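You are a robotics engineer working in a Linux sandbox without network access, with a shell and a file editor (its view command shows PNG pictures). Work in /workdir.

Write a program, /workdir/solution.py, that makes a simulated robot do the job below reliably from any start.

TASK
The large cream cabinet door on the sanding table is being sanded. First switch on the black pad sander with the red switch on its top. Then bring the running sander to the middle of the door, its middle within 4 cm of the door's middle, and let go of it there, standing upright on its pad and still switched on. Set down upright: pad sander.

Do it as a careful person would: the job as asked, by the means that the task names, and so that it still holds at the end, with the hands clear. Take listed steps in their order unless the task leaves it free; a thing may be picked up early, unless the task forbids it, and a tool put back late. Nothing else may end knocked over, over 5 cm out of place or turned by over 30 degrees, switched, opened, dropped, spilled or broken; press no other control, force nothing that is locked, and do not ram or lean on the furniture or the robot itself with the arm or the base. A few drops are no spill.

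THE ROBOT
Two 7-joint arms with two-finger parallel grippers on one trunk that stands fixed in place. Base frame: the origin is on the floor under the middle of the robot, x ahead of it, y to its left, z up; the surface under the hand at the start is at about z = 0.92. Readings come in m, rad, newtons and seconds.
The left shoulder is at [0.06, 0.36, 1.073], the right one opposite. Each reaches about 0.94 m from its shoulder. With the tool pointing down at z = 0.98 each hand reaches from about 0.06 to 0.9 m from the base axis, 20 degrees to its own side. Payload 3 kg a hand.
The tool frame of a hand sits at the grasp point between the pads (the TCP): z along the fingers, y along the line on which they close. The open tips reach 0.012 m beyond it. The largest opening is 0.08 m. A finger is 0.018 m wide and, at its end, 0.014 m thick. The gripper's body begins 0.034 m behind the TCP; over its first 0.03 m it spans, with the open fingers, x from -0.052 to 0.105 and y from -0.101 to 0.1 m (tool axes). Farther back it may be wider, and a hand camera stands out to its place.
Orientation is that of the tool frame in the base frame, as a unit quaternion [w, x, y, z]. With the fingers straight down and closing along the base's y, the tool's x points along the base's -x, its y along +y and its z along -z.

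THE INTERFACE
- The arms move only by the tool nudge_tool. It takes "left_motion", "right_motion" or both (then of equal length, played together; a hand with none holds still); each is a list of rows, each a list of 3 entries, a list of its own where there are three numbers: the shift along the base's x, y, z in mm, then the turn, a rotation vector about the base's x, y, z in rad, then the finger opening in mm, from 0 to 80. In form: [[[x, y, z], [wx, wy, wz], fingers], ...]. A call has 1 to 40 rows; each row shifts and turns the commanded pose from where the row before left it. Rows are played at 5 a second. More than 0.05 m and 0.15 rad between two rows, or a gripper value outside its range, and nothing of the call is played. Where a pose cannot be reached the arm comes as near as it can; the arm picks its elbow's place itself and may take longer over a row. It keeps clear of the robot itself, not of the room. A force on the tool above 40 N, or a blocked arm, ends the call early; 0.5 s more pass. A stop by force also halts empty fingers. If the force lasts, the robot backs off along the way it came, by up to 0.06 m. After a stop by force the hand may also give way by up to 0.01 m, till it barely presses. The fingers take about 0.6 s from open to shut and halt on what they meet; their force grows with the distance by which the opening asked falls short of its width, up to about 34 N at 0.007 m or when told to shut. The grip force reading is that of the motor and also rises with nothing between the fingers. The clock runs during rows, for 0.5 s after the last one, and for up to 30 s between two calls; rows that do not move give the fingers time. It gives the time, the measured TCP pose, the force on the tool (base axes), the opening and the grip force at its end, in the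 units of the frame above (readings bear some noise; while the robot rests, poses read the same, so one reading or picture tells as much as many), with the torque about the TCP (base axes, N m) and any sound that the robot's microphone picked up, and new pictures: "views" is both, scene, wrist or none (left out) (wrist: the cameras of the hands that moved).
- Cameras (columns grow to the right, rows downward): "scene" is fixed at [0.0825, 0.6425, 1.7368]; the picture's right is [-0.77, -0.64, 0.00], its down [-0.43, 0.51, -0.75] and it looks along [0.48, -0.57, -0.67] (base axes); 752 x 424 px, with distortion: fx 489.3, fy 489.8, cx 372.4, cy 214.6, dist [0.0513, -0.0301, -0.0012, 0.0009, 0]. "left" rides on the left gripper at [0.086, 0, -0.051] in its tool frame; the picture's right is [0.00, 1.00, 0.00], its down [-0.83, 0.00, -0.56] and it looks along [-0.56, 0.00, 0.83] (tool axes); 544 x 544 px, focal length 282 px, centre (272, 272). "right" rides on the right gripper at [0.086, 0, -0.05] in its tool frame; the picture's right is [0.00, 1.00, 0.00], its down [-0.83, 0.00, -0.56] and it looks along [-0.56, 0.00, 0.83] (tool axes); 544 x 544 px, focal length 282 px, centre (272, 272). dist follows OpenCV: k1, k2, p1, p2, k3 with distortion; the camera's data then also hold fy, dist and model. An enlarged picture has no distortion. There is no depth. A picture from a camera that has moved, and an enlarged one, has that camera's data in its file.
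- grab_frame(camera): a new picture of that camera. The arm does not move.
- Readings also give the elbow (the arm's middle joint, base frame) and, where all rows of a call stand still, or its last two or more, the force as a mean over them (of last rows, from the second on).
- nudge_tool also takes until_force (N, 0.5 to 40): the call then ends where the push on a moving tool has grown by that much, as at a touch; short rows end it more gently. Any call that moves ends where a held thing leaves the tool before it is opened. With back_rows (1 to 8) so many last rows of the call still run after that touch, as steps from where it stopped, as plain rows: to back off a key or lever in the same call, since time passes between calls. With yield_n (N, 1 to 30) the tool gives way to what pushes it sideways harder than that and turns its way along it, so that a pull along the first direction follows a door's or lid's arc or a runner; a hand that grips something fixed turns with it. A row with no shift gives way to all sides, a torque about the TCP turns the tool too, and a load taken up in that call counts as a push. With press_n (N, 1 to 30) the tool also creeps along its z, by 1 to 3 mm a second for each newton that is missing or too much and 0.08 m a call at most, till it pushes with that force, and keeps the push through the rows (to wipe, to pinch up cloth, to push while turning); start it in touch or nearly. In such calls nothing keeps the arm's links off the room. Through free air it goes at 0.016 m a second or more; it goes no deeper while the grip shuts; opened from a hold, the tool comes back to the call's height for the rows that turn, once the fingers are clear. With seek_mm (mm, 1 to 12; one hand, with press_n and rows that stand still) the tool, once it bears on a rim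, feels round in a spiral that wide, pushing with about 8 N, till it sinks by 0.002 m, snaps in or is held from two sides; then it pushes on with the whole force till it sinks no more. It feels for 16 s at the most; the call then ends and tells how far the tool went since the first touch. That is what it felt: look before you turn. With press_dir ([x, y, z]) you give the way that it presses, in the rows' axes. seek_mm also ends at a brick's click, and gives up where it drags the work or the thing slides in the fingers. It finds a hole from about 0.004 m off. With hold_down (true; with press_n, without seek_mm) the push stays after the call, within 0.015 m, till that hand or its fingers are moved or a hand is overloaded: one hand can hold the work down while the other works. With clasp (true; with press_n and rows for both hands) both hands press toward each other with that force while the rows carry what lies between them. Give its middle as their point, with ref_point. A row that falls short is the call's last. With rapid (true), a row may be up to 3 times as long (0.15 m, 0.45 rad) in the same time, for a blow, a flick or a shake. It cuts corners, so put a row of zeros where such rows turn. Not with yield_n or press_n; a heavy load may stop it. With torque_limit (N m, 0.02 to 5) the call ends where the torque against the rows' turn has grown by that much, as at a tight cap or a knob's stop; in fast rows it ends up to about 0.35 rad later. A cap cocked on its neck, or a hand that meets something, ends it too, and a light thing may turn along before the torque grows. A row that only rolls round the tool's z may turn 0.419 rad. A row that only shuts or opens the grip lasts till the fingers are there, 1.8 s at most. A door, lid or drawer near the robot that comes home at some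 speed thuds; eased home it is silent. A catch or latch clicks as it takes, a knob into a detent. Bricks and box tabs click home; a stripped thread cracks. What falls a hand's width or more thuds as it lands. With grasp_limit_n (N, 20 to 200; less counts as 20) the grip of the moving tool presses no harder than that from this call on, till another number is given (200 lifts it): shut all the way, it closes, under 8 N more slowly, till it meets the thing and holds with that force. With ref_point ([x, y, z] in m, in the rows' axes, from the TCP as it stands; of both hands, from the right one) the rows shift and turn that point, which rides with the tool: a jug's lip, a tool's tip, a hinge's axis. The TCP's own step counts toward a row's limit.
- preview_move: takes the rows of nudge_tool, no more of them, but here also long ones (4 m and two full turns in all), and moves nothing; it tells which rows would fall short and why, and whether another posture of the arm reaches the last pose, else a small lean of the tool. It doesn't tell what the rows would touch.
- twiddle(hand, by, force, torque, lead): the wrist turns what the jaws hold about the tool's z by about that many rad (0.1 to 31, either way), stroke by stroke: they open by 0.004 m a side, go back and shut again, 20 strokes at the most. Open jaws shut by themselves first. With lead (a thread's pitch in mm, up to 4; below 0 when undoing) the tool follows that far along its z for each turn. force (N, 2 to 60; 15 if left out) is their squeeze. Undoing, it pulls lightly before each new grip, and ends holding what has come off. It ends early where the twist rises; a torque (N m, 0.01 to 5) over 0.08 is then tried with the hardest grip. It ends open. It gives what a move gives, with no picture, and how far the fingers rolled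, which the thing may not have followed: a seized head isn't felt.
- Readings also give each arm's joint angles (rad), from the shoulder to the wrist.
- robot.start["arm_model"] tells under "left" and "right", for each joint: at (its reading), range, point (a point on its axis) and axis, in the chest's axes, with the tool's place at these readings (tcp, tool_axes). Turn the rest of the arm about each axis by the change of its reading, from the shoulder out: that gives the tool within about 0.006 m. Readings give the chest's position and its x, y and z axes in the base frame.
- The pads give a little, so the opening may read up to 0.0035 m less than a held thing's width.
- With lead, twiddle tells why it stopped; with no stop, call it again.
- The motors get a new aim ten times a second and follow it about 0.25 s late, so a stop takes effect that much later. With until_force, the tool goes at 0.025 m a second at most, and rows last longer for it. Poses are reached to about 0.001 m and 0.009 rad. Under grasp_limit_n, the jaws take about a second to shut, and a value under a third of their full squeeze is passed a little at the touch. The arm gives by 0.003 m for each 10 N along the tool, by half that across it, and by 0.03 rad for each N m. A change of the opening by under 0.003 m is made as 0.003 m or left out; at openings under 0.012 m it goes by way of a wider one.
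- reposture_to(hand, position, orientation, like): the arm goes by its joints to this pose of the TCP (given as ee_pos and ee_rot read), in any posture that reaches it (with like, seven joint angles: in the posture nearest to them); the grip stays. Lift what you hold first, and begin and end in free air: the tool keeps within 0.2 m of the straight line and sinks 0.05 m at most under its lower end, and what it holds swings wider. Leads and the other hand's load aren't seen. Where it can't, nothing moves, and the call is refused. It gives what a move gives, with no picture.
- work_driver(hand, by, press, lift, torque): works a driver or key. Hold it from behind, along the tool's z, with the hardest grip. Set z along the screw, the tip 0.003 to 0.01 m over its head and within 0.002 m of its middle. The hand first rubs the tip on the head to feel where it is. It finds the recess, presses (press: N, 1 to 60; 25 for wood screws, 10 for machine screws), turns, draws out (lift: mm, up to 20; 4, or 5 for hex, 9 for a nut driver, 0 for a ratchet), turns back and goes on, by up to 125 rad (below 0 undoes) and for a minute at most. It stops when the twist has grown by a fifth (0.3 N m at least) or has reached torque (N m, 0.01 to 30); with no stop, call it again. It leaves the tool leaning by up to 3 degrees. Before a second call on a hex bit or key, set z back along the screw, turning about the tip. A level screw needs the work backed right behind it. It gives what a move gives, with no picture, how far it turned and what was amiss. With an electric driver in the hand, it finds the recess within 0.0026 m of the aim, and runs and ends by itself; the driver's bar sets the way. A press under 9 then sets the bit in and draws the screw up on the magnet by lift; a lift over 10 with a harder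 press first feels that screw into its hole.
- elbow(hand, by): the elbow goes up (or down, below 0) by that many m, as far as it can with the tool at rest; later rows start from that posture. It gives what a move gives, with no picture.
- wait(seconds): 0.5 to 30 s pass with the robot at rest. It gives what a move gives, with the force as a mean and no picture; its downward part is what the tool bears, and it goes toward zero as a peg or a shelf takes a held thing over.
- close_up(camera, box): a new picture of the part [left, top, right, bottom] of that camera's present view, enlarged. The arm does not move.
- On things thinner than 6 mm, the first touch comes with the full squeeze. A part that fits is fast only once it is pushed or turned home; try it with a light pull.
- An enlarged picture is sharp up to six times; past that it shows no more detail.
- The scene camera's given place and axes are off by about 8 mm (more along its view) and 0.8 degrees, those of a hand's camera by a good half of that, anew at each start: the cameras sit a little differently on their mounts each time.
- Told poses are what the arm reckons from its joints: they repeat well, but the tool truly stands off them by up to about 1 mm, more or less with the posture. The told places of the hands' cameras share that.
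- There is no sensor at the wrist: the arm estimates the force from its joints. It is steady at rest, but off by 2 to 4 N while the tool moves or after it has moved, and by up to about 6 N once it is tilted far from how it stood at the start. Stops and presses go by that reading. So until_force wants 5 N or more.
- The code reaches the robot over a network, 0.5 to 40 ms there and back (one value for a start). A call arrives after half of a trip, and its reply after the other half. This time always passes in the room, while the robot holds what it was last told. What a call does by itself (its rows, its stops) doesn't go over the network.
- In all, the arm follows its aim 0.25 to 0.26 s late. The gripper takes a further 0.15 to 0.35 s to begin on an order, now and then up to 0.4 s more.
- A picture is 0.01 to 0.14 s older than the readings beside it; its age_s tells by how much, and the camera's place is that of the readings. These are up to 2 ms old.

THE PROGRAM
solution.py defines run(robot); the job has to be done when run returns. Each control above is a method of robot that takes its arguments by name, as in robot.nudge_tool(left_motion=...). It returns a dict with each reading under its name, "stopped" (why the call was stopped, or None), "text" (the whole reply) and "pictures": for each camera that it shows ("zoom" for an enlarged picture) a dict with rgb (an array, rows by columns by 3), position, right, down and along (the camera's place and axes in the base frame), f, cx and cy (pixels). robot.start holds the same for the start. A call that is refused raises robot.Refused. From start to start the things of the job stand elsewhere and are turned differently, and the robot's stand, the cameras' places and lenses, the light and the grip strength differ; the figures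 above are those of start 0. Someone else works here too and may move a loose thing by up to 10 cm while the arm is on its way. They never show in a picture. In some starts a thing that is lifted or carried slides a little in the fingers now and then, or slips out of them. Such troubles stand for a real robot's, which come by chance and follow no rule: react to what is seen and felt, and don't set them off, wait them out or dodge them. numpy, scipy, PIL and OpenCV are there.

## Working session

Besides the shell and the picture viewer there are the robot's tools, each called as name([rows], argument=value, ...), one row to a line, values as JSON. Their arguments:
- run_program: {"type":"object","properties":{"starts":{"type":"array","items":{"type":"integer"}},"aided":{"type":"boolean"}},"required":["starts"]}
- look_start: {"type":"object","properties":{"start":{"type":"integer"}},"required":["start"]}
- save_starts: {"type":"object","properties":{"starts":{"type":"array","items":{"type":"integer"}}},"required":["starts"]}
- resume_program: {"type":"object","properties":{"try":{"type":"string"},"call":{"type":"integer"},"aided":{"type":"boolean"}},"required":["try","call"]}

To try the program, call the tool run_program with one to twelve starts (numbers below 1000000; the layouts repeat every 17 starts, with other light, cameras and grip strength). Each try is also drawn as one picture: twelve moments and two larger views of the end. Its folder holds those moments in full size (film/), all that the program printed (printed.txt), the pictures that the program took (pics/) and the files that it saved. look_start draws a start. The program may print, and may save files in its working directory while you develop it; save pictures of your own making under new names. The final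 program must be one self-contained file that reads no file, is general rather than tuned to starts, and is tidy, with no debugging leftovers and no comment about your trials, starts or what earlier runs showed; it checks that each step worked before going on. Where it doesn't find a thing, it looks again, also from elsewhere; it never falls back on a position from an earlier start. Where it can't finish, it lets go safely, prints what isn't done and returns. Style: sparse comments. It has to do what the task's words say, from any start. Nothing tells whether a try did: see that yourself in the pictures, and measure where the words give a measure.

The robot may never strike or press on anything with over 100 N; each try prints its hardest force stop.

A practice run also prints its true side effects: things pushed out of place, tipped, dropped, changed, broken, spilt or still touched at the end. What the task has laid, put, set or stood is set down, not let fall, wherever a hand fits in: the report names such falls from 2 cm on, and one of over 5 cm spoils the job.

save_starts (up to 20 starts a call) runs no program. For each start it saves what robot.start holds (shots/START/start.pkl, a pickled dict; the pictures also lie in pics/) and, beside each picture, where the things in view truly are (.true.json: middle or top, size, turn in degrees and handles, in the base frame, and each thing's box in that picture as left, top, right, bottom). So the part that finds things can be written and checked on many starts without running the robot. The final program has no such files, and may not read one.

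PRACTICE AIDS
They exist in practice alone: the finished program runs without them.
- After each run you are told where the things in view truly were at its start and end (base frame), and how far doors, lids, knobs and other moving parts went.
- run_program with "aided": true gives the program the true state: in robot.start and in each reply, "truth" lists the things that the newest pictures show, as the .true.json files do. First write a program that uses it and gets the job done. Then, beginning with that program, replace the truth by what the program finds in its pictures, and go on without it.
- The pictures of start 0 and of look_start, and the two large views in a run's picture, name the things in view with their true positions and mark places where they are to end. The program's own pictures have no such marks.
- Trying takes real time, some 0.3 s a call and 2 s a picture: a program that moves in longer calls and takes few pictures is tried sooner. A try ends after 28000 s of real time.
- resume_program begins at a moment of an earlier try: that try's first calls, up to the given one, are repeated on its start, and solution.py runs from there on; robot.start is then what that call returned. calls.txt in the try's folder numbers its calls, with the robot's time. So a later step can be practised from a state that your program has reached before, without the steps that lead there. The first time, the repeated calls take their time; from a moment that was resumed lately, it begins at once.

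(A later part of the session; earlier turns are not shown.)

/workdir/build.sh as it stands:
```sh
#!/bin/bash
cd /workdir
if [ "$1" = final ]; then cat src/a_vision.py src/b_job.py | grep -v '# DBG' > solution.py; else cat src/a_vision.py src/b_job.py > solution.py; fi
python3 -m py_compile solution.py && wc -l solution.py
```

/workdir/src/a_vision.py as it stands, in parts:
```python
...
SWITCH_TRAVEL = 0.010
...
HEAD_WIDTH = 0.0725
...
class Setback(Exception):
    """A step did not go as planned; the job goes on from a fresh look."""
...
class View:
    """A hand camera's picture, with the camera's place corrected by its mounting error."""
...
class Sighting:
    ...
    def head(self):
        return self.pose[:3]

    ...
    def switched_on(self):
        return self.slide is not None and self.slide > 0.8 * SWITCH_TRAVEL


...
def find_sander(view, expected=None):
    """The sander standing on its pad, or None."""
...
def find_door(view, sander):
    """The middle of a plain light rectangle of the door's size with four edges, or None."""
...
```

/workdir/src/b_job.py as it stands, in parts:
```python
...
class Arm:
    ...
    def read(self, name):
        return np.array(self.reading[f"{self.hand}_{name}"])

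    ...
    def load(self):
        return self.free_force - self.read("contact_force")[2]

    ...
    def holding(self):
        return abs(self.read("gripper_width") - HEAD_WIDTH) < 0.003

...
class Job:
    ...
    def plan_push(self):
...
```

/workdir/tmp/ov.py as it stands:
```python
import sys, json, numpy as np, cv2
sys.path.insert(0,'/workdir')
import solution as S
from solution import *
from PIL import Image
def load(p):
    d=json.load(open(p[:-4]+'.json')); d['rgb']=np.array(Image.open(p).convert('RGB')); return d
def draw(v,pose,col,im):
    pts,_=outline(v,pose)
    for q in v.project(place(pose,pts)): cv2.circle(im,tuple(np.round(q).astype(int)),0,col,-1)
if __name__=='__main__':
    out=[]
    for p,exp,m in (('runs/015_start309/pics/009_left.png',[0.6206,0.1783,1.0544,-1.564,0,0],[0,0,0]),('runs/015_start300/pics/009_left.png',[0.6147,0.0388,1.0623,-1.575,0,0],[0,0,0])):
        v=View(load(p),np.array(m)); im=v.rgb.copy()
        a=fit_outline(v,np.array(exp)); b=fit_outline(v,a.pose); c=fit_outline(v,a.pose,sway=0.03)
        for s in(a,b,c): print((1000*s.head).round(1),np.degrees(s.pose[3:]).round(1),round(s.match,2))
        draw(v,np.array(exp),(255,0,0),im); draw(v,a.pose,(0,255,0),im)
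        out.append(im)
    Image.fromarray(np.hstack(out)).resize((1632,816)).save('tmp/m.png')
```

```bash
cd /workdir; for r in runs/019_*; do echo $r; sed -n '/---- job/,$p' $r/log.txt | grep -E "carry|grip|stop|down|survey|pushed" | cut -c1-110; done
```

```text
runs/019_start301
   survey right 138.7 [ 852.4   67.  1056.5] [-89.   0.  -0.] m 0.94 slide -0.8
      stop: 164.1 row 10 (left hand): the force on the tool changed by as muc [-0.7  1.4  1.3] 0.0
      pushed [0.8417 0.0787 1.0817] [-0.2  4.5  1.9]
   survey right 180.7 [ 851.3   61.9 1057. ] [-88.8  -0.   -0. ] m 0.95 slide 9.2
runs/019_start310
   survey right 74.7 [ 830.3  110.4 1057.9] [-90.5   0.    0. ] m 0.94 slide -0.1
      stop: 100.8 row 13 (left hand): the force on the tool changed by as muc [-0.8  0.   2.1] 0.0
      pushed [0.8256 0.116  1.0794] [-0.8  3.8  1. ]
   survey right 117.8 [ 830.5  106.3 1057.6] [-89.9   0.   -0. ] m 0.93 slide 9.9
   carry left [ 0.   -0.2  -1.57] [-0.02 -0.06 -0.  ]
      grip [0.8242 0.1161 1.0458] 0.0741 26.0
      stop: 145.3 row 4 (left hand): the force on the tool changed by as much [-0.3 -1.4 -9.2] 0.0722
      down -1.8 [0.8108 0.0623 1.0524] 0.0722
   survey right 164.1 [ 822.4   51.9 1056.9] [-91.9   0.   -0. ] m 0.96 slide 10.1
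   carry right [ 0.37 -0.31  1.54] [-0.071 -0.182 -0.   ]
      grip [0.8144 0.058  1.0461] 0.0757 26.2
      down 0.1 [0.8144 0.058  1.0461] 0.0757
   survey right 197.0 [ 823.    50.5 1056.8] [-92.2   0.   -0. ] m 0.97 slide 10.1
   carry right [ 0.37 -0.31  1.53] [-0.072 -0.185 -0.   ]
      grip [0.8145 0.057  1.0465] 0.0757 26.1
      down -0.1 [0.8145 0.057  1.0465] 0.0757
   survey right 222.7 [ 823.7   50.5 1056.6] [-92.5   0.   -0. ] m 0.97 slide 9.9
   carry right [ 0.37 -0.32  1.53] [-0.072 -0.184 -0.   ]
      grip [0.8161 0.0556 1.0456] 0.0757 26.0
      down -0.2 [0.8161 0.0556 1.0456] 0.0757
   survey right 248.4 [ 824.5   50.2 1057.6] [-92.7   0.   -0. ] m 0.96 slide 10.1
   carry right [ 0.37 -0.32  1.52] [-0.073 -0.184 -0.   ]
      grip [0.8164 0.0565 1.0457] 0.0757 25.6
      down 0.0 [0.8164 0.0565 1.0457] 0.0757
   survey right 276.6 [ 825.5   50.8 1056.4] [-92.6   0.   -0. ] m 0.96 slide 10.0
   carry right [ 0.37 -0.32  1.53] [-0.074 -0.184 -0.   ]
      grip [0.818  0.0572 1.0457] 0.0759 25.7
      down 0.0 [0.818  0.0572 1.0457] 0.0759
   survey right 301.8 [ 826.4   50.4 1057.4] [-93.   0.  -0.] m 0.97 slide 10.2
   carry right [ 0.36 -0.32  1.52] [-0.075 -0.184 -0.   ]
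      grip [0.8192 0.0562 1.0463] 0.0759 26.1
      down -0.1 [0.8192 0.0562 1.0463] 0.0759
   survey right 330.6 [ 828.3   50.9 1056.9] [-93.1   0.   -0. ] m 0.93 slide 10.2
   carry right [ 0.36 -0.32  1.52] [-0.077 -0.184 -0.   ]
      grip [0.8201 0.0573 1.0458] 0.0757 26.1
      down -0.1 [0.8201 0.0573 1.0458] 0.0757
   survey right 357.9 [ 829.3   50.6 1056.8] [-93.   0.  -0.] m 0.92 slide 10.1
   carry right [ 0.36 -0.32  1.52] [-0.078 -0.184 -0.   ]
      grip [0.822  0.0578 1.046 ] 0.0759 25.6
      down 0.0 [0.822  0.0578 1.046 ] 0.0757
   survey right 386.7 [ 830.9   51.1 1057.2] [-93.2   0.   -0. ] m 0.95 slide 10.0
   carry right [ 0.36 -0.32  1.52] [-0.08  -0.185 -0.   ]
      stop: 400.3 row 14 (right hand): the force on the tool changed by as mu [-2.3  0.2  0.7] 0.0799
      grip [0.8238 0.0566 1.0459] 0.0757 25.3
      down 0.1 [0.8238 0.0566 1.0459] 0.0757
   survey right 412.4 [ 832.7   51.2 1057.1] [-93.4   0.   -0. ] m 0.93 slide 10.1
   carry right [ 0.48 -0.33  1.51] [-0.082 -0.185 -0.   ]
      grip [0.8243 0.0554 1.0469] 0.076 26.1
      down 0.1 [0.8243 0.0554 1.0469] 0.076
   survey right 437.6 [ 833.2   50.5 1057.3] [-93.7   0.   -0. ] m 0.92 slide 10.1
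   carry right [ 0.48 -0.33  1.51] [-0.082 -0.184 -0.   ]
      grip [0.8254 0.0547 1.0465] 0.0757 25.9
      down 0.0 [0.8254 0.0547 1.0465] 0.0757
   survey right 463.2 [ 834.4   51.  1057. ] [-93.7   0.   -0. ] m 0.94 slide 10.2
   carry right [ 0.48 -0.33  1.51] [-0.084 -0.184 -0.   ]
      grip [0.8265 0.0553 1.0467] 0.0759 26.3
      down -0.2 [0.8265 0.0553 1.0467] 0.0759
   survey right 488.1 [ 835.6   50.8 1057.1] [-93.5   0.   -0. ] m 0.96 slide 9.8
   carry right [ 0.48 -0.33  1.51] [-0.085 -0.184 -0.   ]
      grip [0.8278 0.0562 1.0474] 0.0757 26.3
      down 0.0 [0.8278 0.0562 1.0474] 0.0757
   survey right 513.8 [ 837.1   50.7 1056.7] [-94.   0.  -0.] m 0.97 slide 10.2
   carry right [ 0.48 -0.33  1.5 ] [-0.086 -0.184 -0.   ]
      grip [0.8288 0.0559 1.0467] 0.0757 25.4
      down -0.2 [0.8288 0.0559 1.0467] 0.0757
   survey right 539.5 [ 837.3   50.1 1057.4] [-94.   0.  -0.] m 0.95 slide 9.8
   carry right [ 0.48 -0.33  1.5 ] [-0.086 -0.183 -0.   ]
      grip [0.8295 0.056  1.0463] 0.076 26.4
      down 0.1 [0.8295 0.056  1.0463] 0.076
   survey right 565.2 [ 838.2   50.2 1057.4] [-94.1   0.   -0. ] m 0.95 slide 10.2
   carry right [ 0.48 -0.34  1.5 ] [-0.087 -0.183 -0.   ]
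      grip [0.8306 0.0561 1.047 ] 0.076 25.8
      down 0.0 [0.8305 0.0561 1.047 ] 0.076
   survey right 590.8 [ 840.3   51.1 1056.6] [-94.2   0.    0. ] m 0.93 slide 10.2
   carry right [ 0.48 -0.34  1.5 ] [-0.09  -0.184 -0.   ]
      grip [0.8309 0.0555 1.0463] 0.076 25.6
      down 0.0 [0.8309 0.0555 1.0463] 0.076
   survey right 615.8 [ 840.5   50.6 1057.1] [-94.1   0.   -0. ] m 0.96 slide 10.4
runs/019_start318
   survey right 74.5 [ 837.1   72.6 1046.3] [-89.4   0.   -0. ] m 0.93 slide -0.9
      stop: 100.2 row 12 (left hand): the force on the tool changed by as muc [ 0.3 -0.9  2.5] 0.0
      pushed [0.8276 0.0829 1.0773] [0.6 3.4 3.7]
   survey right 116.6 [ 836.6   68.2 1046.6] [-89.5  -0.   -0. ] m 0.96 slide 8.8
   carry right [ 0.5  -0.3   1.58] [-0.08  -0.238 -0.   ]
      grip [0.8251 0.078  1.0461] 0.0759 31.6
      down -0.3 [0.8251 0.0779 1.0461] 0.0759
   survey right 152.4 [ 830.8   70.3 1054.4] [-89.6  -0.   -0. ] m 0.98 slide 9.3
   carry right [ 0.5  -0.3   1.58] [-0.075 -0.24  -0.   ]
   survey right 169.1 [ 831.5   71.  1054.4] [-89.2  -0.   -0. ] m 0.96 slide 9.5
   carry right [ 0.5  -0.29  1.59] [-0.075 -0.241 -0.   ]
      grip [0.8252 0.0771 1.0458] 0.0759 32.1
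      down 0.3 [0.8251 0.0771 1.0458] 0.0759
   survey right 197.3 [ 829.6   69.5 1055.2] [-90.  -0.  -0.] m 0.95 slide 8.7
   carry right [ 0.5  -0.3   1.57] [-0.074 -0.239 -0.   ]
      grip [0.8242 0.0773 1.0457] 0.0762 31.4
      down -0.1 [0.8242 0.0773 1.0457] 0.0762
   survey right 222.4 [ 829.6   70.1 1054.7] [-90.  -0.   0.] m 0.98 slide 8.9
   carry right [ 0.5  -0.3   1.57] [-0.074 -0.24  -0.   ]
      grip [0.8255 0.0834 1.0449] 0.0753 31.9
      stop: 255.1 row 12 (right hand): the force on the tool changed by as mu [ 0.1  2.9 -8.9] 0.0753
      down -2.6 [ 0.7522 -0.1601  1.0448] 0.0753
   survey right 272.1 [ 756.9 -176.4 1056. ] [-90.7  -0.   -0. ] m 0.99 slide 9.8
runs/019_start337
   survey right 77.2 [ 846.2  141.5 1054.7] [-93.1   0.    0. ] m 0.95 slide 0.4
      stop: 104.5 row 11 (left hand): the force on the tool changed by as muc [1.7 0.1 1.6] 0.0
      pushed [0.8356 0.1429 1.0763] [1.  2.7 1. ]
   survey right 122.2 [ 845.5  136.1 1055.3] [-93.1   0.    0. ] m 0.97 slide 10.3
   carry left [-0.02 -0.3  -1.63] [-0.074 -0.196 -0.   ]
      grip [0.833  0.1448 1.0451] 0.075 23.6
      stop: 157.0 row 10 (left hand): the force on the tool changed by as muc [ 1.  -1.3 -7. ] 0.075
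      down 1.0 [ 0.7676 -0.0461  1.0451] 0.075
   survey right 175.5 [ 779.8  -58.  1053.6] [-93.9   0.    0. ] m 0.96 slide 10.7
```

```bash
cd /workdir; python3 - <<'E'
p='src/b_job.py'; s=open(p).read()
s=s.replace('''return abs(self.read("gripper_width") - HEAD_WIDTH) < 0.003''','''return -0.003 < self.read("gripper_width") - HEAD_WIDTH < 0.005''')
open(p,'w').write(s)
p='src/a_vision.py'; s=open(p).read()
s=s.replace('self.slide > 0.8 * SWITCH_TRAVEL','self.slide > 0.75 * SWITCH_TRAVEL')
open(p,'w').write(s)
E
./build.sh final; awk 'length>104{print FILENAME": "FNR": "length}' solution.py; python3 -m pyflakes solution.py 2>&1 | head; sed -n '1,40p;318,720p' solution.py
```

```text
710 solution.py
solution.py: 342: 105
solution.py: 527: 106
python3.13: No module named pyflakes
"""Switch the pad sander on, then stand it, running, in the middle of the cabinet door."""
from contextlib import suppress
from dataclasses import dataclass

import cv2
import numpy as np
from scipy.ndimage import map_coordinates
from scipy.optimize import least_squares
from scipy.spatial.transform import Rotation

UP = np.array([0.0, 0.0, 1.0])
TABLE_Z = 0.92
DOOR_SIZE = np.array([0.735, 0.362])
DOOR_TOP_Z = TABLE_Z + 0.021
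PANEL_Z = TABLE_Z + 0.016

# Sander frame: origin on top of the head, x the way the switch slides on, z up.
SANDER_HEIGHT = 0.123
SANDER_MIDDLE = np.array([-0.017, 0.0, -0.062])
SWITCH_OFF = np.array([-0.0065, 0.0, 0.0035])
SWITCH_TRAVEL = 0.010
SWITCH_WIDTH = 0.017
SWITCH_HEIGHT = 0.007
BEHIND_SWITCH = -0.027      # middle of the gap between switch and battery
GRIP_POINT = np.array([-0.014, 0.0, -0.021])    # toward the battery, where it hangs level
HEAD_WIDTH = 0.0725
BORNE = 4.0                 # load in N from which the hand, and not the door, bears the sander
RUN_OUT = 0.03              # the last stretch, glided on the pad

FINGER_TIP = 0.012
FINGER_WIDTH = 0.018
OPEN = 80.0
MAX_STRETCH = 0.705         # shoulder to wrist, a little short of the straight arm


class Setback(Exception):
    """A step did not go as planned; the job goes on from a fresh look."""


class Stuck(Exception):
        i = np.unravel_index(score.argmax(), score.shape)
        if score[i] > best:
            best, middle = score[i], origin + turned[i]
    return middle


# ---------------------------------------------------------------- the arms

PAUSE = [(np.zeros(3), np.zeros(3))]


def tool_axes(attitude):
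    """An attitude is a lean about the base's x and y, and the yaw of the tool that points down."""
    return rot([*attitude[:2], 0]) @ rot(attitude[2] * UP) @ np.diag([-1.0, 1.0, -1.0])


def drawn_back(position, attitude, distance):
    return position - distance * tool_axes(attitude)[:, 2]


class Arm:
    def __init__(self, robot, hand):
        self.robot, self.hand, self.reading = robot, hand, robot.start
        self.side = 1 if hand == "left" else -1
        self.shoulder = np.add(robot.start["chest position"], robot.start["arm_model"][hand]["point"][0])
        self.middle_yaw = -1.1 * self.side      # about the middle of the last joint's range
        self.opening = OPEN
        self.mount = np.zeros(3)
        self.calibrated = False
        self.free_force = None                  # vertical force reading before a load; None if empty
        self.ahead = None                       # where the front of the held sander points

    def read(self, name):
        return np.array(self.reading[f"{self.hand}_{name}"])

    @property
    def position(self):
        return self.read("ee_pos")

    @property
    def axes(self):
        return Rotation.from_quat(np.roll(self.read("ee_rot"), -1)).as_matrix()

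    @property
    def attitude(self):
        x, _, z = self.axes.T
        lean = np.cross(z, UP)
        lean = lean / np.sinc(np.arccos(np.clip(-z[2], -1, 1)) / np.pi)
        x = rot(-lean) @ x
        return np.array([*lean[:2], np.arctan2(-x[1], -x[0])])

    @property
    def load(self):
        return self.free_force - self.read("contact_force")[2]

    @property
    def holding(self):
        return -0.003 < self.read("gripper_width") - HEAD_WIDTH < 0.005

    def unwound(self, attitude):
        return np.array([*attitude[:2], self.middle_yaw + wrap(attitude[2] - self.middle_yaw)])

    def stretch(self, position, attitude):
        z = tool_axes(attitude)[:, 2]
        span = position - 0.207 * z - self.shoulder
        return np.hypot(np.linalg.norm(np.cross(span, z)) - 0.088, span @ z)

    def reaches(self, position, attitude):
        twist = abs(wrap(attitude[2] - self.middle_yaw))
        return twist < 2.2 and self.stretch(position, attitude) < MAX_STRETCH

    def lean_back(self, point):
        """The axis about which the wrist leans from above this point toward its shoulder."""
        axis = np.cross(point - self.shoulder, UP)
        return axis / np.linalg.norm(axis)

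    def play(self, rows, **options):
        rows = [[(1000 * np.array(shift)).tolist(), np.array(turn).tolist(), self.opening]
                for shift, turn in rows]
        self.reading = self.robot.nudge_tool(**{f"{self.hand}_motion": rows}, **options)
        return not self.reading["stopped"]

    def rest(self, rows=3, opening=None):
        self.opening = self.opening if opening is None else float(opening)
        self.play(rows * PAUSE)

    def glide(self, position, attitude=None, speed=0.16):
        """One eased straight move; False if it was stopped."""
        start, first = self.position, self.unwound(self.attitude)
        last = first if attitude is None else self.unwound(attitude)
        count = max(np.linalg.norm(position - start) * 5 / speed, np.linalg.norm(last - first) / 0.085)
        t = np.linspace(0, 1, int(np.clip(np.ceil(count), 2, 72)) + 1)
        shares = t * t * (3 - 2 * t)
        turns = [tool_axes(first + s * (last - first)) for s in shares]
        rows = [((position - start) * share, Rotation.from_matrix(b @ a.T).as_rotvec())
                for share, a, b in zip(np.diff(shares), turns, turns[1:])]
        rows += PAUSE
        return all(self.play(rows[i:i + 40]) for i in range(0, len(rows), 40))

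    def go(self, position, attitude=None, speed=0.16, within=0.01):
        for _ in range(3):
            if not self.glide(position, attitude, speed):
                raise Setback(self.reading["stopped"].split(";")[0])
            if np.linalg.norm(self.position - position) < within:
                return
        if np.linalg.norm(self.position - position) > within + 0.002:
            raise Setback(f"the {self.hand} arm fell short")

    def feel(self, position, force, step=0.002):
        """Creeps toward a place; True if something was met on the way."""
        way = position - self.position
        count = int(np.clip(np.ceil(np.linalg.norm(way) / step), 1, 40))
        return not self.play([(way / count, np.zeros(3))] * count, until_force=force)

    def view(self):
        picture = self.robot.grab_frame(camera=self.hand)["pictures"][self.hand]
        return View(picture, self.mount)

    def grasp(self, ahead):
        """Asks for a little less than the head's width: the full squeeze, yet the switch is spared."""
        self.rest(7, 1000 * HEAD_WIDTH - 10)
        self.free_force, self.ahead = self.read("contact_force")[2], ahead

    def set_down(self):
        """Lowers the sander, glides it forward so that a tilted pad comes flat, and lets go."""
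        self.rest()
        if self.load > BORNE:
            floor = TABLE_Z + SANDER_HEIGHT + GRIP_POINT[2] - 0.005
            self.feel(np.append(self.position[:2], floor), 6, step=0.0015)
            self.rest()
        if self.holding or self.load > BORNE:
            glide = [(RUN_OUT / 12 * self.ahead, np.zeros(3))] * 12
            self.play(3 * PAUSE + glide + 4 * PAUSE, press_n=float(np.clip(self.load + 2, 1, 14)),
                      press_dir=[0, 0, -1])
        self.rest(6, OPEN)
        self.free_force = None

    def withdraw(self):
        """Lets go of any load and takes the hand up, clear of the sander."""
        if self.free_force is not None:
            self.set_down()
        clear = DOOR_TOP_Z + SANDER_HEIGHT + 0.045
        attitude = self.attitude
        rise = (clear - self.position[2]) / -self.axes[2, 2]
        if rise > 0.002:
            self.glide(drawn_back(self.position, attitude, rise), speed=0.05)
        self.opening = OPEN

    def park(self):
        spot = np.array([0.40, 0.42 * self.side, 1.35])
        if np.linalg.norm(self.position - spot) > 0.03:
            self.withdraw()
            self.go(spot, np.zeros(3), within=0.03)


# ---------------------------------------------------------------- the job

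class Job:
    ROUNDS = 20
    GOAL_RADIUS = 0.02

    def __init__(self, robot):
        self.left, self.right = self.arms = Arm(robot, "left"), Arm(robot, "right")
        views = [View(robot.start["pictures"][arm.hand], arm.mount) for arm in self.arms]
        sightings = [find_sander(view) for view in views]
        readable = [seen for seen in sightings if seen and seen.slide is not None]
        self.sander = max(readable, key=lambda seen: seen.match, default=None)
        self.door = find_door(views[1], sightings[1])
        self.running = False

    def do(self):
        for attempt in range(self.ROUNDS + 1):
            try:
                if attempt or self.sander is None or self.sander.switched_on:
                    self.survey()
                    if self.finished():
                        return
                if attempt == self.ROUNDS:
                    break
                if self.running:
                    self.carry()
                else:
                    self.switch_on()
            except Setback as setback:
                print(f"Looking again: {setback}.")
                self.withdraw()
        raise Stuck("too many attempts came to nothing")

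    def withdraw(self):
        for arm in self.arms:
            arm.withdraw()

    def use(self, arm):
        (self.right if arm is self.left else self.left).park()
        arm.withdraw()

    def way_to_goal(self):
        return (self.door - self.sander.at(SANDER_MIDDLE)) * [1, 1, 0]

    def finished(self):
        near = np.linalg.norm(self.way_to_goal()) < self.GOAL_RADIUS
        return self.running and near and self.sander.tilt < 0.1

    # ---- looking

    def viewpoints(self):
        if self.door is not None:
            yield self.right, self.door[:2] - [0.22, 0]
        for x in (0.42, 0.34, 0.50):
            for arm, y in ((self.right, -0.12), (self.right, -0.32), (self.left, 0.1), (self.left, 0.32)):
                yield arm, (x, y)

    def survey(self):
        """Finds the door, the sander and the state of its switch anew, from above."""
        sander = door = None
        for arm, (x, y) in self.viewpoints():
            spot, level = np.array([max(x, 0.34), y, 1.40]), np.zeros(3)
            while not arm.reaches(spot, level):
                spot += 0.02 * (arm.shoulder - spot) * [1, 0.3, 0.2]
            self.use(arm)
            arm.go(spot, level)
            view = arm.view()
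            seen = find_sander(view)
            middle = find_door(view, seen)
            if seen and seen.slide is not None:
                sander = seen
            if middle is not None:
                door = middle
            if sander and door is not None:
                self.sander, self.door, self.running = sander, door, sander.switched_on
                return
        raise Stuck("the door is not to be seen" if sander else "no standing sander is to be seen")

    def look(self, arm, leeway):
        """A new sighting, which has to show the sander about where it last was."""
        seen = find_sander(arm.view(), self.sander.pose)
        if seen is None:
            raise Setback("the sander is not where it was")
        shift = np.linalg.norm(seen.head - self.sander.head)
        turn = abs(wrap(seen.yaw - self.sander.yaw))
        self.sander = seen
        if shift > leeway or turn > 0.12:
            raise Setback("the sander has moved")
        return shift

    def calibrate(self, arm, yaw):
        """Finds the hand camera's mounting error from views around the sander that end at this yaw."""
        yaw = arm.unwound([0, 0, yaw])[2]
        head, back = self.sander.head, arm.lean_back(self.sander.head)
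        swing = -np.sign(yaw) if abs(yaw) > 0.8 else -arm.side
        sightings = []
        for turn, sideways in ((1.5, 0.3), (1.5, -0.3), (0.7, 0.0), (0.0, 0.0)):
            for lean in np.arange(0.0, 0.9, 0.05):
                leaning = lean * back + sideways * np.cross(UP, back)
                attitude = np.array([*leaning[:2], yaw + swing * turn])
                spot = drawn_back(head, attitude, 0.1)
                if arm.reaches(spot, attitude):
                    break
            arm.go(spot, attitude)
            self.look(arm, 0.035)
            sightings.append(self.sander)
        error, misfit = mounting_error(sightings)
        if misfit > 0.003:
            raise Setback("the views of the sander disagree")
        arm.mount = arm.mount + error
        arm.calibrated = True
        self.sander.pose[:3] += self.sander.view.axes @ error

    def approach(self, arm, point, attitude, distance):
        """Stands the hand off a point of the sander, and checks in a picture that it is still there."""
        relative_yaw = attitude[2] - self.sander.yaw
        self.use(arm)
        if arm.calibrated:
            arm.go(drawn_back(self.sander.at(point), attitude, distance + 0.03), attitude, within=0.04)
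            self.look(arm, 0.03)
        else:
            self.calibrate(arm, attitude[2])
        for _ in range(3):
            attitude = np.array([*attitude[:2], self.sander.yaw + relative_yaw])
            arm.go(drawn_back(self.sander.at(point), attitude, distance), attitude, speed=0.1)
            if self.look(arm, 0.02) < 0.004:
                return attitude
        raise Setback("the sander does not stay put")

    # ---- the switch

    def plan_push(self):
        spot = self.sander.at(SWITCH_OFF)
        for lean in (0.0, 0.1, 0.2, 0.3, 0.4):
            for arm in sorted(self.arms, key=lambda arm: np.linalg.norm(arm.shoulder - spot)):
                yaw = min(self.sander.yaw, self.sander.yaw + np.pi,
                          key=lambda yaw: abs(wrap(yaw - arm.middle_yaw)))
                attitude = np.array([*(lean * arm.lean_back(spot))[:2], yaw])
                if arm.reaches(drawn_back(spot, attitude, 0.05), attitude):
                    return arm, attitude
        raise Stuck("the switch is out of reach")

    def switch_on(self):
        """Slides the switch forward from behind with the shut fingers."""
        slide = np.clip(self.sander.slide, 0, SWITCH_TRAVEL)
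        above = np.array([SWITCH_OFF[0] + slide, 0, SWITCH_HEIGHT + FINGER_TIP])
        arm, attitude = self.plan_push()
        attitude = self.approach(arm, above, attitude, 0.04)
        seen = self.sander
        top = seen.at(above)

        # A light touch on the switch's top tells its height.
        arm.rest(4, 0)
        arm.go(top + 0.009 * UP, attitude, speed=0.05, within=0.0015)
        if not arm.feel(top - 0.006 * UP, 6, step=0.001):
            raise Setback("the fingers did not meet the switch")
        offset = (arm.position[2] - top[2]) * UP

        def level_with_switch(x):
            return seen.at([x, 0, above[2] - 0.0045]) + offset

        behind = level_with_switch(BEHIND_SWITCH + slide / 2)
        arm.go(arm.position + 0.005 * UP, speed=0.03)
        arm.go(behind + 0.010 * UP, attitude, speed=0.03, within=0.001)
        arm.feel(behind, 6, step=0.0015)
        if arm.position[2] > behind[2] + 0.002:
            raise Setback("the fingers did not get in behind the switch")
        home = SWITCH_OFF[0] + SWITCH_TRAVEL - (SWITCH_WIDTH + FINGER_WIDTH) / 2
        arm.feel(level_with_switch(home + 0.0045), 12)
        arm.go(level_with_switch(home) + 0.008 * UP, speed=0.03)

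    # ---- the carry

    def grips(self):
        """Ways to take the head across its width, the straightest first."""
        ahead, across, _ = rot(self.sander.yaw * UP).T
        spot = self.sander.head
        for roll in (0.0, 0.1, 0.2, 0.3):
            for pitch in (0.25, 0.38, 0.5, 0.12, 0.0):
                for turn in (np.pi, 0.0):
                    for arm in (self.right, self.left):
                        lean = pitch * across + roll * np.sign(ahead @ arm.lean_back(spot)) * ahead
                        yield roll, arm, np.array([*lean[:2], self.sander.yaw + turn])

    def plan_carry(self):
        """A grip and the shift to make with it: all the way, or as far as one hand gets."""
        start, way = self.sander.at(GRIP_POINT), self.way_to_goal()
        plans = []
        for roll, arm, attitude in self.grips():
            share = 0.0
            for part in np.linspace(0, 1, 21):
                if not arm.reaches(drawn_back(start + part * way, attitude, 0.06), attitude):
                    break
                share = part
            if share == 1 or share * np.linalg.norm(way) > 0.04:
                plans.append((roll, -share, arm, attitude))
        if not plans:
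            raise Stuck("the sander or the door's middle is out of reach")
        _, share, arm, attitude = min(plans, key=lambda plan: plan[:2])
        return arm, attitude, -share * way

    def carry(self):
        arm, attitude, shift = self.plan_carry()
        target = self.sander.at(SANDER_MIDDLE) + shift
        attitude = self.approach(arm, GRIP_POINT, attitude, 0.07)

        # A leaning hand reaches less deep, to keep its palm off the switch.
        grip = drawn_back(self.sander.at(GRIP_POINT), attitude, 0.017 * np.hypot(*attitude[:2]))
        arm.go(drawn_back(grip, attitude, 0.04), attitude, speed=0.05, within=0.001)
        arm.feel(grip, 7, step=0.003)
        if np.linalg.norm(arm.position - grip) > 0.008:
            raise Setback("the fingers did not get round the head")
        arm.grasp(ahead=rot(self.sander.yaw * UP)[:, 0])
        if not arm.holding:
            raise Setback("the fingers did not close on the head")

        sole = self.sander.head[2] - SANDER_HEIGHT
        lifted = arm.position + max(DOOR_TOP_Z - sole + 0.008, 0.012) * UP
        way = (target - self.sander.at(SANDER_MIDDLE)) * [1, 1, 0] - RUN_OUT * arm.ahead
        for share in np.linspace(0, 1, int(np.linalg.norm(way) / 0.08) + 2):
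            arm.go(lifted + share * way, attitude, speed=0.06 if share else 0.02)
            arm.rest()
            if not arm.holding or arm.load < BORNE:
                raise Setback("the sander has slipped in the fingers")
        arm.withdraw()


def run(robot):
    job = Job(robot)
    try:
        job.do()
        gap = 1000 * np.linalg.norm(job.way_to_goal())
        print(f"Done: the sander stands, switched on, {gap:.0f} mm from the middle of the door.")
    except (Stuck, robot.Refused) as reason:
        with suppress(robot.Refused):
            job.withdraw()
        undone = "" if job.running else "switching the sander on, and "
        print(f"Not done: {undone}standing it in the middle of the door ({reason}).")
```

```bash
cd /workdir; python3 - <<'E'
p='src/b_job.py'; s=open(p).read()
s=s.replace('''PAUSE = [(np.zeros(3), np.zeros(3))]


''','')
s=s.replace('''        self.shoulder = np.add(robot.start["chest position"], robot.start["arm_model"][hand]["point"][0])
''','''        first_joint = robot.start["arm_model"][hand]["point"][0]
        self.shoulder = np.add(robot.start["chest position"], first_joint)
''')
s=s.replace('''        for x in (0.42, 0.34, 0.50):
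            for arm, y in ((self.right, -0.12), (self.right, -0.32), (self.left, 0.1), (self.left, 0.32)):
                yield arm, (x, y)
''','''        for x in (0.42, 0.34, 0.50):
            for y in (-0.12, -0.32, 0.1, 0.32):
                yield self.right if y < 0 else self.left, (x, y)
''')
s=s.replace('''        arm, attitude = self.plan_push()
''','''        arm, attitude = self.plan_push()
        arm.calibrated = False
''')
s=s.replace('''> 0.008:
            raise Setback("the fingers did not get round the head")''','''> 0.008:
            arm.calibrated = False
            raise Setback("the fingers did not get round the head")''')
open(p,'w').write(s)
p='src/a_vision.py'; s=open(p).read()
s=s.replace('''a little short of the straight arm
''','''a little short of the straight arm
PAUSE = [(np.zeros(3), np.zeros(3))]
''')
open(p,'w').write(s)
E
./build.sh final; awk 'length>104' solution.py; grep -n -i -E "dbg|log\.txt|open\(|truth|start [0-9]" solution.py; python3 -W error - <<'E'
import sys; sys.path[:0]=['/workdir','/workdir/tmp']
import solution as S, numpy as np
from ov import load
d=load('shots/0/pics/000_right.png')
for name,rgb in (('orig',d['rgb']),('black',0*d['rgb']),('white',0*d['rgb']+255),('noise',np.random.randint(0,255,d['rgb'].shape).astype(np.uint8))):
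    v=S.View({**d,'rgb':rgb},np.zeros(3))
    for exp in ([5,5,1,0,0,0],[-1,0,2,0,0,0],[*(v.position-[0,0,0.02]),0,0,0]):
        s=S.find_sander(v,np.array(exp,float))
    print(name,s and s.head.round(3),S.find_door(v,s))
E
```

```text
711 solution.py
orig [0.547 0.178 1.057] [ 0.572  -0.0515  0.941 ]Exception ignored in: <_io.FileIO name='shots/0/pics/000_right.json' mode='rb' closefd=True>
Traceback (most recent call last):
  File "/workdir/tmp/ov.py", line 7, in load
    d=json.load(open(p[:-4]+'.json')); d['rgb']=np.array(Image.open(p).convert('RGB')); return d
ResourceWarning: unclosed file <_io.TextIOWrapper name='shots/0/pics/000_right.json' mode='r' encoding='UTF-8'>
Traceback (most recent call last):
  File "<stdin>", line 9, in <module>
  File "/workdir/solution.py", line 294, in find_door
    layers = np.dstack([red, 2 * (red + green - 2 * blue), plain_and_bright(top[..., 1]), shown])
                                                           ~~~~~~~~~~~~~~~~^^^^^^^^^^^^^
  File "/workdir/solution.py", line 275, in plain_and_bright
    return (holes < 0.04) & (green > 0.6 * np.percentile(green[green > 0], 90))
                                           ~~~~~~~~~~~~~^^^^^^^^^^^^^^^^^^^^^^
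IndexError: index -1 is out of bounds for axis 0 with size 0
```

run_program(starts=[1000,1001,1002,1003,1004,1005,1006,1007,1008,1009,1010,1011])

```text
start 1000: the program ran to its end; ended at 138 s after 73 calls; force stops 0; side effects: none; picture: runs/020_start1000/film.png
truly, at the start (base frame, m): sander switch middle [0.743, 0.186, 1.062], slid to 0.0 (shut 0.0, open 0.01); pad sander middle [0.743, 0.196, 0.997], turned -90.0 degrees; large cabinet door middle [0.773, -0.05, 0.93], turned -90.0 degrees; sander battery middle [0.743, 0.244, 1.05], turned -90.0 degrees
truly, at the end (base frame, m): sander switch middle [0.761, -0.067, 1.062], slid to 0.01 (shut 0.0, open 0.01); pad sander middle [0.761, -0.047, 0.997], turned -90.0 degrees; large cabinet door middle [0.773, -0.05, 0.93], turned -90.0 degrees; sander battery middle [0.761, 0.001, 1.05], turned -90.0 degrees
truly, parts that move: sander switch slides from 0 (shut) to 10 (open) mm: 0 at the start, 0 to 10 on the way, 10 at the end
Done: the sander stands, switched on, 8 mm from the middle of the door.

start 1001: the program ran to its end; ended at 96 s after 52 calls; force stops 0; side effects: none; picture: runs/020_start1001/film.png
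truly, at the start (base frame, m): sander switch middle [0.684, 0.086, 1.062], slid to 0.0 (shut 0.0, open 0.01); pad sander middle [0.684, 0.096, 0.997], turned -90.0 degrees; large cabinet door middle [0.714, -0.15, 0.93], turned -90.0 degrees; sander battery middle [0.684, 0.144, 1.05], turned -90.0 degrees
truly, at the end (base frame, m): sander switch middle [0.716, -0.166, 1.062], slid to 0.01 (shut 0.0, open 0.01); pad sander middle [0.716, -0.146, 0.997], turned -91.0 degrees; large cabinet door middle [0.714, -0.15, 0.93], turned -90.0 degrees; sander battery middle [0.717, -0.098, 1.05], turned -91.0 degrees
truly, parts that move: sander switch slides from 0 (shut) to 10 (open) mm: 0 at the start, 0 to 10 on the way, 10 at the end
Done: the sander stands, switched on, 8 mm from the middle of the door.

start 1002: the program ran to its end; ended at 96 s after 53 calls; force stops 0; side effects: none; picture: runs/020_start1002/film.png
truly, at the start (base frame, m): sander switch middle [0.684, 0.086, 1.062], slid to 0.0 (shut 0.0, open 0.01); pad sander middle [0.684, 0.096, 0.997], turned -90.0 degrees; large cabinet door middle [0.714, -0.15, 0.93], turned -90.0 degrees; sander battery middle [0.684, 0.144, 1.05], turned -90.0 degrees
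truly, at the end (base frame, m): sander switch middle [0.713, -0.168, 1.062], slid to 0.01 (shut 0.0, open 0.01); pad sander middle [0.714, -0.148, 0.997], turned -91.0 degrees; large cabinet door middle [0.714, -0.15, 0.93], turned -90.0 degrees; sander battery middle [0.715, -0.1, 1.05], turned -91.0 degrees
truly, parts that move: sander switch slides from 0 (shut) to 10 (open) mm: 0 at the start, 0 to 10 on the way, 10 at the end
Done: the sander stands, switched on, 9 mm from the middle of the door.

start 1003: the program ran to its end; ended at 97 s after 53 calls; force stops 0; side effects: none; picture: runs/020_start1003/film.png
truly, at the start (base frame, m): sander switch middle [0.548, 0.186, 1.062], slid to 0.0 (shut 0.0, open 0.01); pad sander middle [0.548, 0.196, 0.997], turned -90.0 degrees; large cabinet door middle [0.578, -0.05, 0.93], turned -90.0 degrees; sander battery middle [0.548, 0.244, 1.05], turned -90.0 degrees
truly, at the end (base frame, m): sander switch middle [0.561, -0.071, 1.062], slid to 0.01 (shut 0.0, open 0.01); pad sander middle [0.561, -0.051, 0.997], turned -91.0 degrees; large cabinet door middle [0.578, -0.05, 0.93], turned -90.0 degrees; sander battery middle [0.562, -0.003, 1.05], turned -91.0 degrees
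truly, parts that move: sander switch slides from 0 (shut) to 10 (open) mm: 0 at the start, 0 to 10 on the way, 10 at the end
Done: the sander stands, switched on, 12 mm from the middle of the door.

start 1004: the program ran to its end; ended at 99 s after 53 calls; force stops 0; side effects: none; picture: runs/020_start1004/film.png
truly, at the start (base frame, m): sander switch middle [0.5, 0.186, 1.062], slid to 0.0 (shut 0.0, open 0.01); pad sander middle [0.5, 0.196, 0.997], turned -90.0 degrees; large cabinet door middle [0.53, -0.05, 0.93], turned -90.0 degrees; sander battery middle [0.5, 0.244, 1.05], turned -90.0 degrees
truly, at the end (base frame, m): sander switch middle [0.524, -0.066, 1.062], slid to 0.0098 (shut 0.0, open 0.01); pad sander middle [0.524, -0.046, 0.997], turned -90.0 degrees; large cabinet door middle [0.53, -0.05, 0.93], turned -90.0 degrees; sander battery middle [0.524, 0.002, 1.05], turned -90.0 degrees
truly, parts that move: sander switch slides from 0 (shut) to 10 (open) mm: 0 at the start, 0 to 10 on the way, 9.8 at the end
Done: the sander stands, switched on, 4 mm from the middle of the door.

start 1005: the program ran to its end; ended at 87 s after 46 calls; force stops 0; side effects: none; picture: runs/020_start1005/film.png
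truly, at the start (base frame, m): sander switch middle [0.62, -0.003, 1.062], slid to 0.0 (shut 0.0, open 0.01); pad sander middle [0.62, 0.007, 0.997], turned -90.0 degrees; large cabinet door middle [0.65, -0.239, 0.93], turned -90.0 degrees; sander battery middle [0.62, 0.055, 1.05], turned -90.0 degrees
truly, at the end (base frame, m): sander switch middle [0.643, -0.259, 1.062], slid to 0.01 (shut 0.0, open 0.01); pad sander middle [0.643, -0.239, 0.997], turned -90.0 degrees; large cabinet door middle [0.65, -0.239, 0.93], turned -90.0 degrees; sander battery middle [0.643, -0.191, 1.05], turned -90.0 degrees
truly, parts that move: sander switch slides from 0 (shut) to 10 (open) mm: 0 at the start, 0 to 10 on the way, 10 at the end
Done: the sander stands, switched on, 1 mm from the middle of the door.

start 1006: the program ran to its end; ended at 98 s after 55 calls; force stops 0; side effects: none; picture: runs/020_start1006/film.png
truly, at the start (base frame, m): sander switch middle [0.62, 0.188, 1.062], slid to 0.0 (shut 0.0, open 0.01); pad sander middle [0.62, 0.198, 0.997], turned -90.0 degrees; large cabinet door middle [0.65, -0.048, 0.93], turned -90.0 degrees; sander battery middle [0.62, 0.246, 1.05], turned -90.0 degrees
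truly, at the end (base frame, m): sander switch middle [0.648, -0.066, 1.062], slid to 0.01 (shut 0.0, open 0.01); pad sander middle [0.648, -0.046, 0.997], turned -90.0 degrees; large cabinet door middle [0.65, -0.048, 0.93], turned -90.0 degrees; sander battery middle [0.648, 0.002, 1.05], turned -90.0 degrees
truly, parts that move: sander switch slides from 0 (shut) to 10 (open) mm: 0 at the start, 0 to 10 on the way, 10 at the end
Done: the sander stands, switched on, 1 mm from the middle of the door.

start 1007: the program ran to its end; ended at 97 s after 54 calls; force stops 0; side effects: none; picture: runs/020_start1007/film.png
truly, at the start (base frame, m): sander switch middle [0.72, 0.117, 1.062], slid to 0.0 (shut 0.0, open 0.01); pad sander middle [0.72, 0.127, 0.997], turned -90.0 degrees; large cabinet door middle [0.75, -0.119, 0.93], turned -90.0 degrees
truly, at the end (base frame, m): sander switch middle [0.748, -0.141, 1.062], slid to 0.01 (shut 0.0, open 0.01); pad sander middle [0.748, -0.121, 0.997], turned -90.0 degrees; large cabinet door middle [0.75, -0.119, 0.93], turned -90.0 degrees; sander battery middle [0.749, -0.073, 1.05], turned -90.0 degrees
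truly, parts that move: sander switch slides from 0 (shut) to 10 (open) mm: 0 at the start, 0 to 10 on the way, 10 at the end
Done: the sander stands, switched on, 5 mm from the middle of the door.

start 1008: the program ran to its end; ended at 87 s after 46 calls; force stops 0; side effects: none; picture: runs/020_start1008/film.png
truly, at the start (base frame, m): sander switch middle [0.62, -0.024, 1.062], slid to 0.0 (shut 0.0, open 0.01); pad sander middle [0.62, -0.014, 0.997], turned -90.0 degrees; large cabinet door middle [0.65, -0.26, 0.93], turned -90.0 degrees; sander battery middle [0.62, 0.034, 1.05], turned -90.0 degrees
truly, at the end (base frame, m): sander switch middle [0.653, -0.28, 1.062], slid to 0.01 (shut 0.0, open 0.01); pad sander middle [0.653, -0.26, 0.997], turned -90.0 degrees; large cabinet door middle [0.65, -0.26, 0.93], turned -90.0 degrees; sander battery middle [0.653, -0.212, 1.05], turned -90.0 degrees
truly, parts that move: sander switch slides from 0 (shut) to 10 (open) mm: 0 at the start, 0 to 10 on the way, 10 at the end
Done: the sander stands, switched on, 5 mm from the middle of the door.

start 1009: the program ran to its end; ended at 97 s after 53 calls; force stops 0; side effects: none; picture: runs/020_start1009/film.png
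truly, at the start (base frame, m): sander switch middle [0.62, 0.18, 1.062], slid to 0.0 (shut 0.0, open 0.01); pad sander middle [0.62, 0.19, 0.997], turned -90.0 degrees; large cabinet door middle [0.65, -0.056, 0.93], turned -90.0 degrees; sander battery middle [0.62, 0.238, 1.05], turned -90.0 degrees
truly, at the end (base frame, m): sander switch middle [0.649, -0.069, 1.062], slid to 0.01 (shut 0.0, open 0.01); pad sander middle [0.649, -0.049, 0.997], turned -90.0 degrees; large cabinet door middle [0.65, -0.056, 0.93], turned -90.0 degrees; sander battery middle [0.65, -0.001, 1.05], turned -90.0 degrees
truly, parts that move: sander switch slides from 0 (shut) to 10 (open) mm: 0 at the start, 0 to 10 on the way, 10 at the end
Done: the sander stands, switched on, 5 mm from the middle of the door.

start 1010: the program ran to its end; ended at 95 s after 52 calls; force stops 0; side effects: none; picture: runs/020_start1010/film.png
truly, at the start (base frame, m): sander switch middle [0.62, 0.046, 1.062], slid to 0.0 (shut 0.0, open 0.01); pad sander middle [0.62, 0.056, 0.997], turned -90.0 degrees; large cabinet door middle [0.65, -0.19, 0.93], turned -90.0 degrees; sander battery middle [0.62, 0.104, 1.05], turned -90.0 degrees
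truly, at the end (base frame, m): sander switch middle [0.645, -0.207, 1.062], slid to 0.01 (shut 0.0, open 0.01); pad sander middle [0.645, -0.187, 0.997], turned -91.0 degrees; large cabinet door middle [0.65, -0.19, 0.93], turned -90.0 degrees; sander battery middle [0.645, -0.139, 1.05], turned -91.0 degrees
truly, parts that move: sander switch slides from 0 (shut) to 10 (open) mm: 0 at the start, 0 to 10 on the way, 10 at the end
Done: the sander stands, switched on, 3 mm from the middle of the door.

start 1011: the program ran to its end; ended at 97 s after 53 calls; force stops 0; side effects: none; picture: runs/020_start1011/film.png
truly, at the start (base frame, m): sander switch middle [0.62, 0.081, 1.062], slid to 0.0 (shut 0.0, open 0.01); pad sander middle [0.62, 0.091, 0.997], turned -90.0 degrees; large cabinet door middle [0.65, -0.155, 0.93], turned -90.0 degrees; sander battery middle [0.62, 0.139, 1.05], turned -90.0 degrees
truly, at the end (base frame, m): sander switch middle [0.66, -0.162, 1.062], slid to 0.01 (shut 0.0, open 0.01); pad sander middle [0.66, -0.142, 0.997], turned -91.0 degrees; large cabinet door middle [0.65, -0.155, 0.93], turned -90.0 degrees; sander battery middle [0.661, -0.094, 1.05], turned -91.0 degrees
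truly, parts that move: sander switch slides from 0 (shut) to 10 (open) mm: 0 at the start, 0 to 10 on the way, 10 at the end
Done: the sander stands, switched on, 15 mm from the middle of the door.
```

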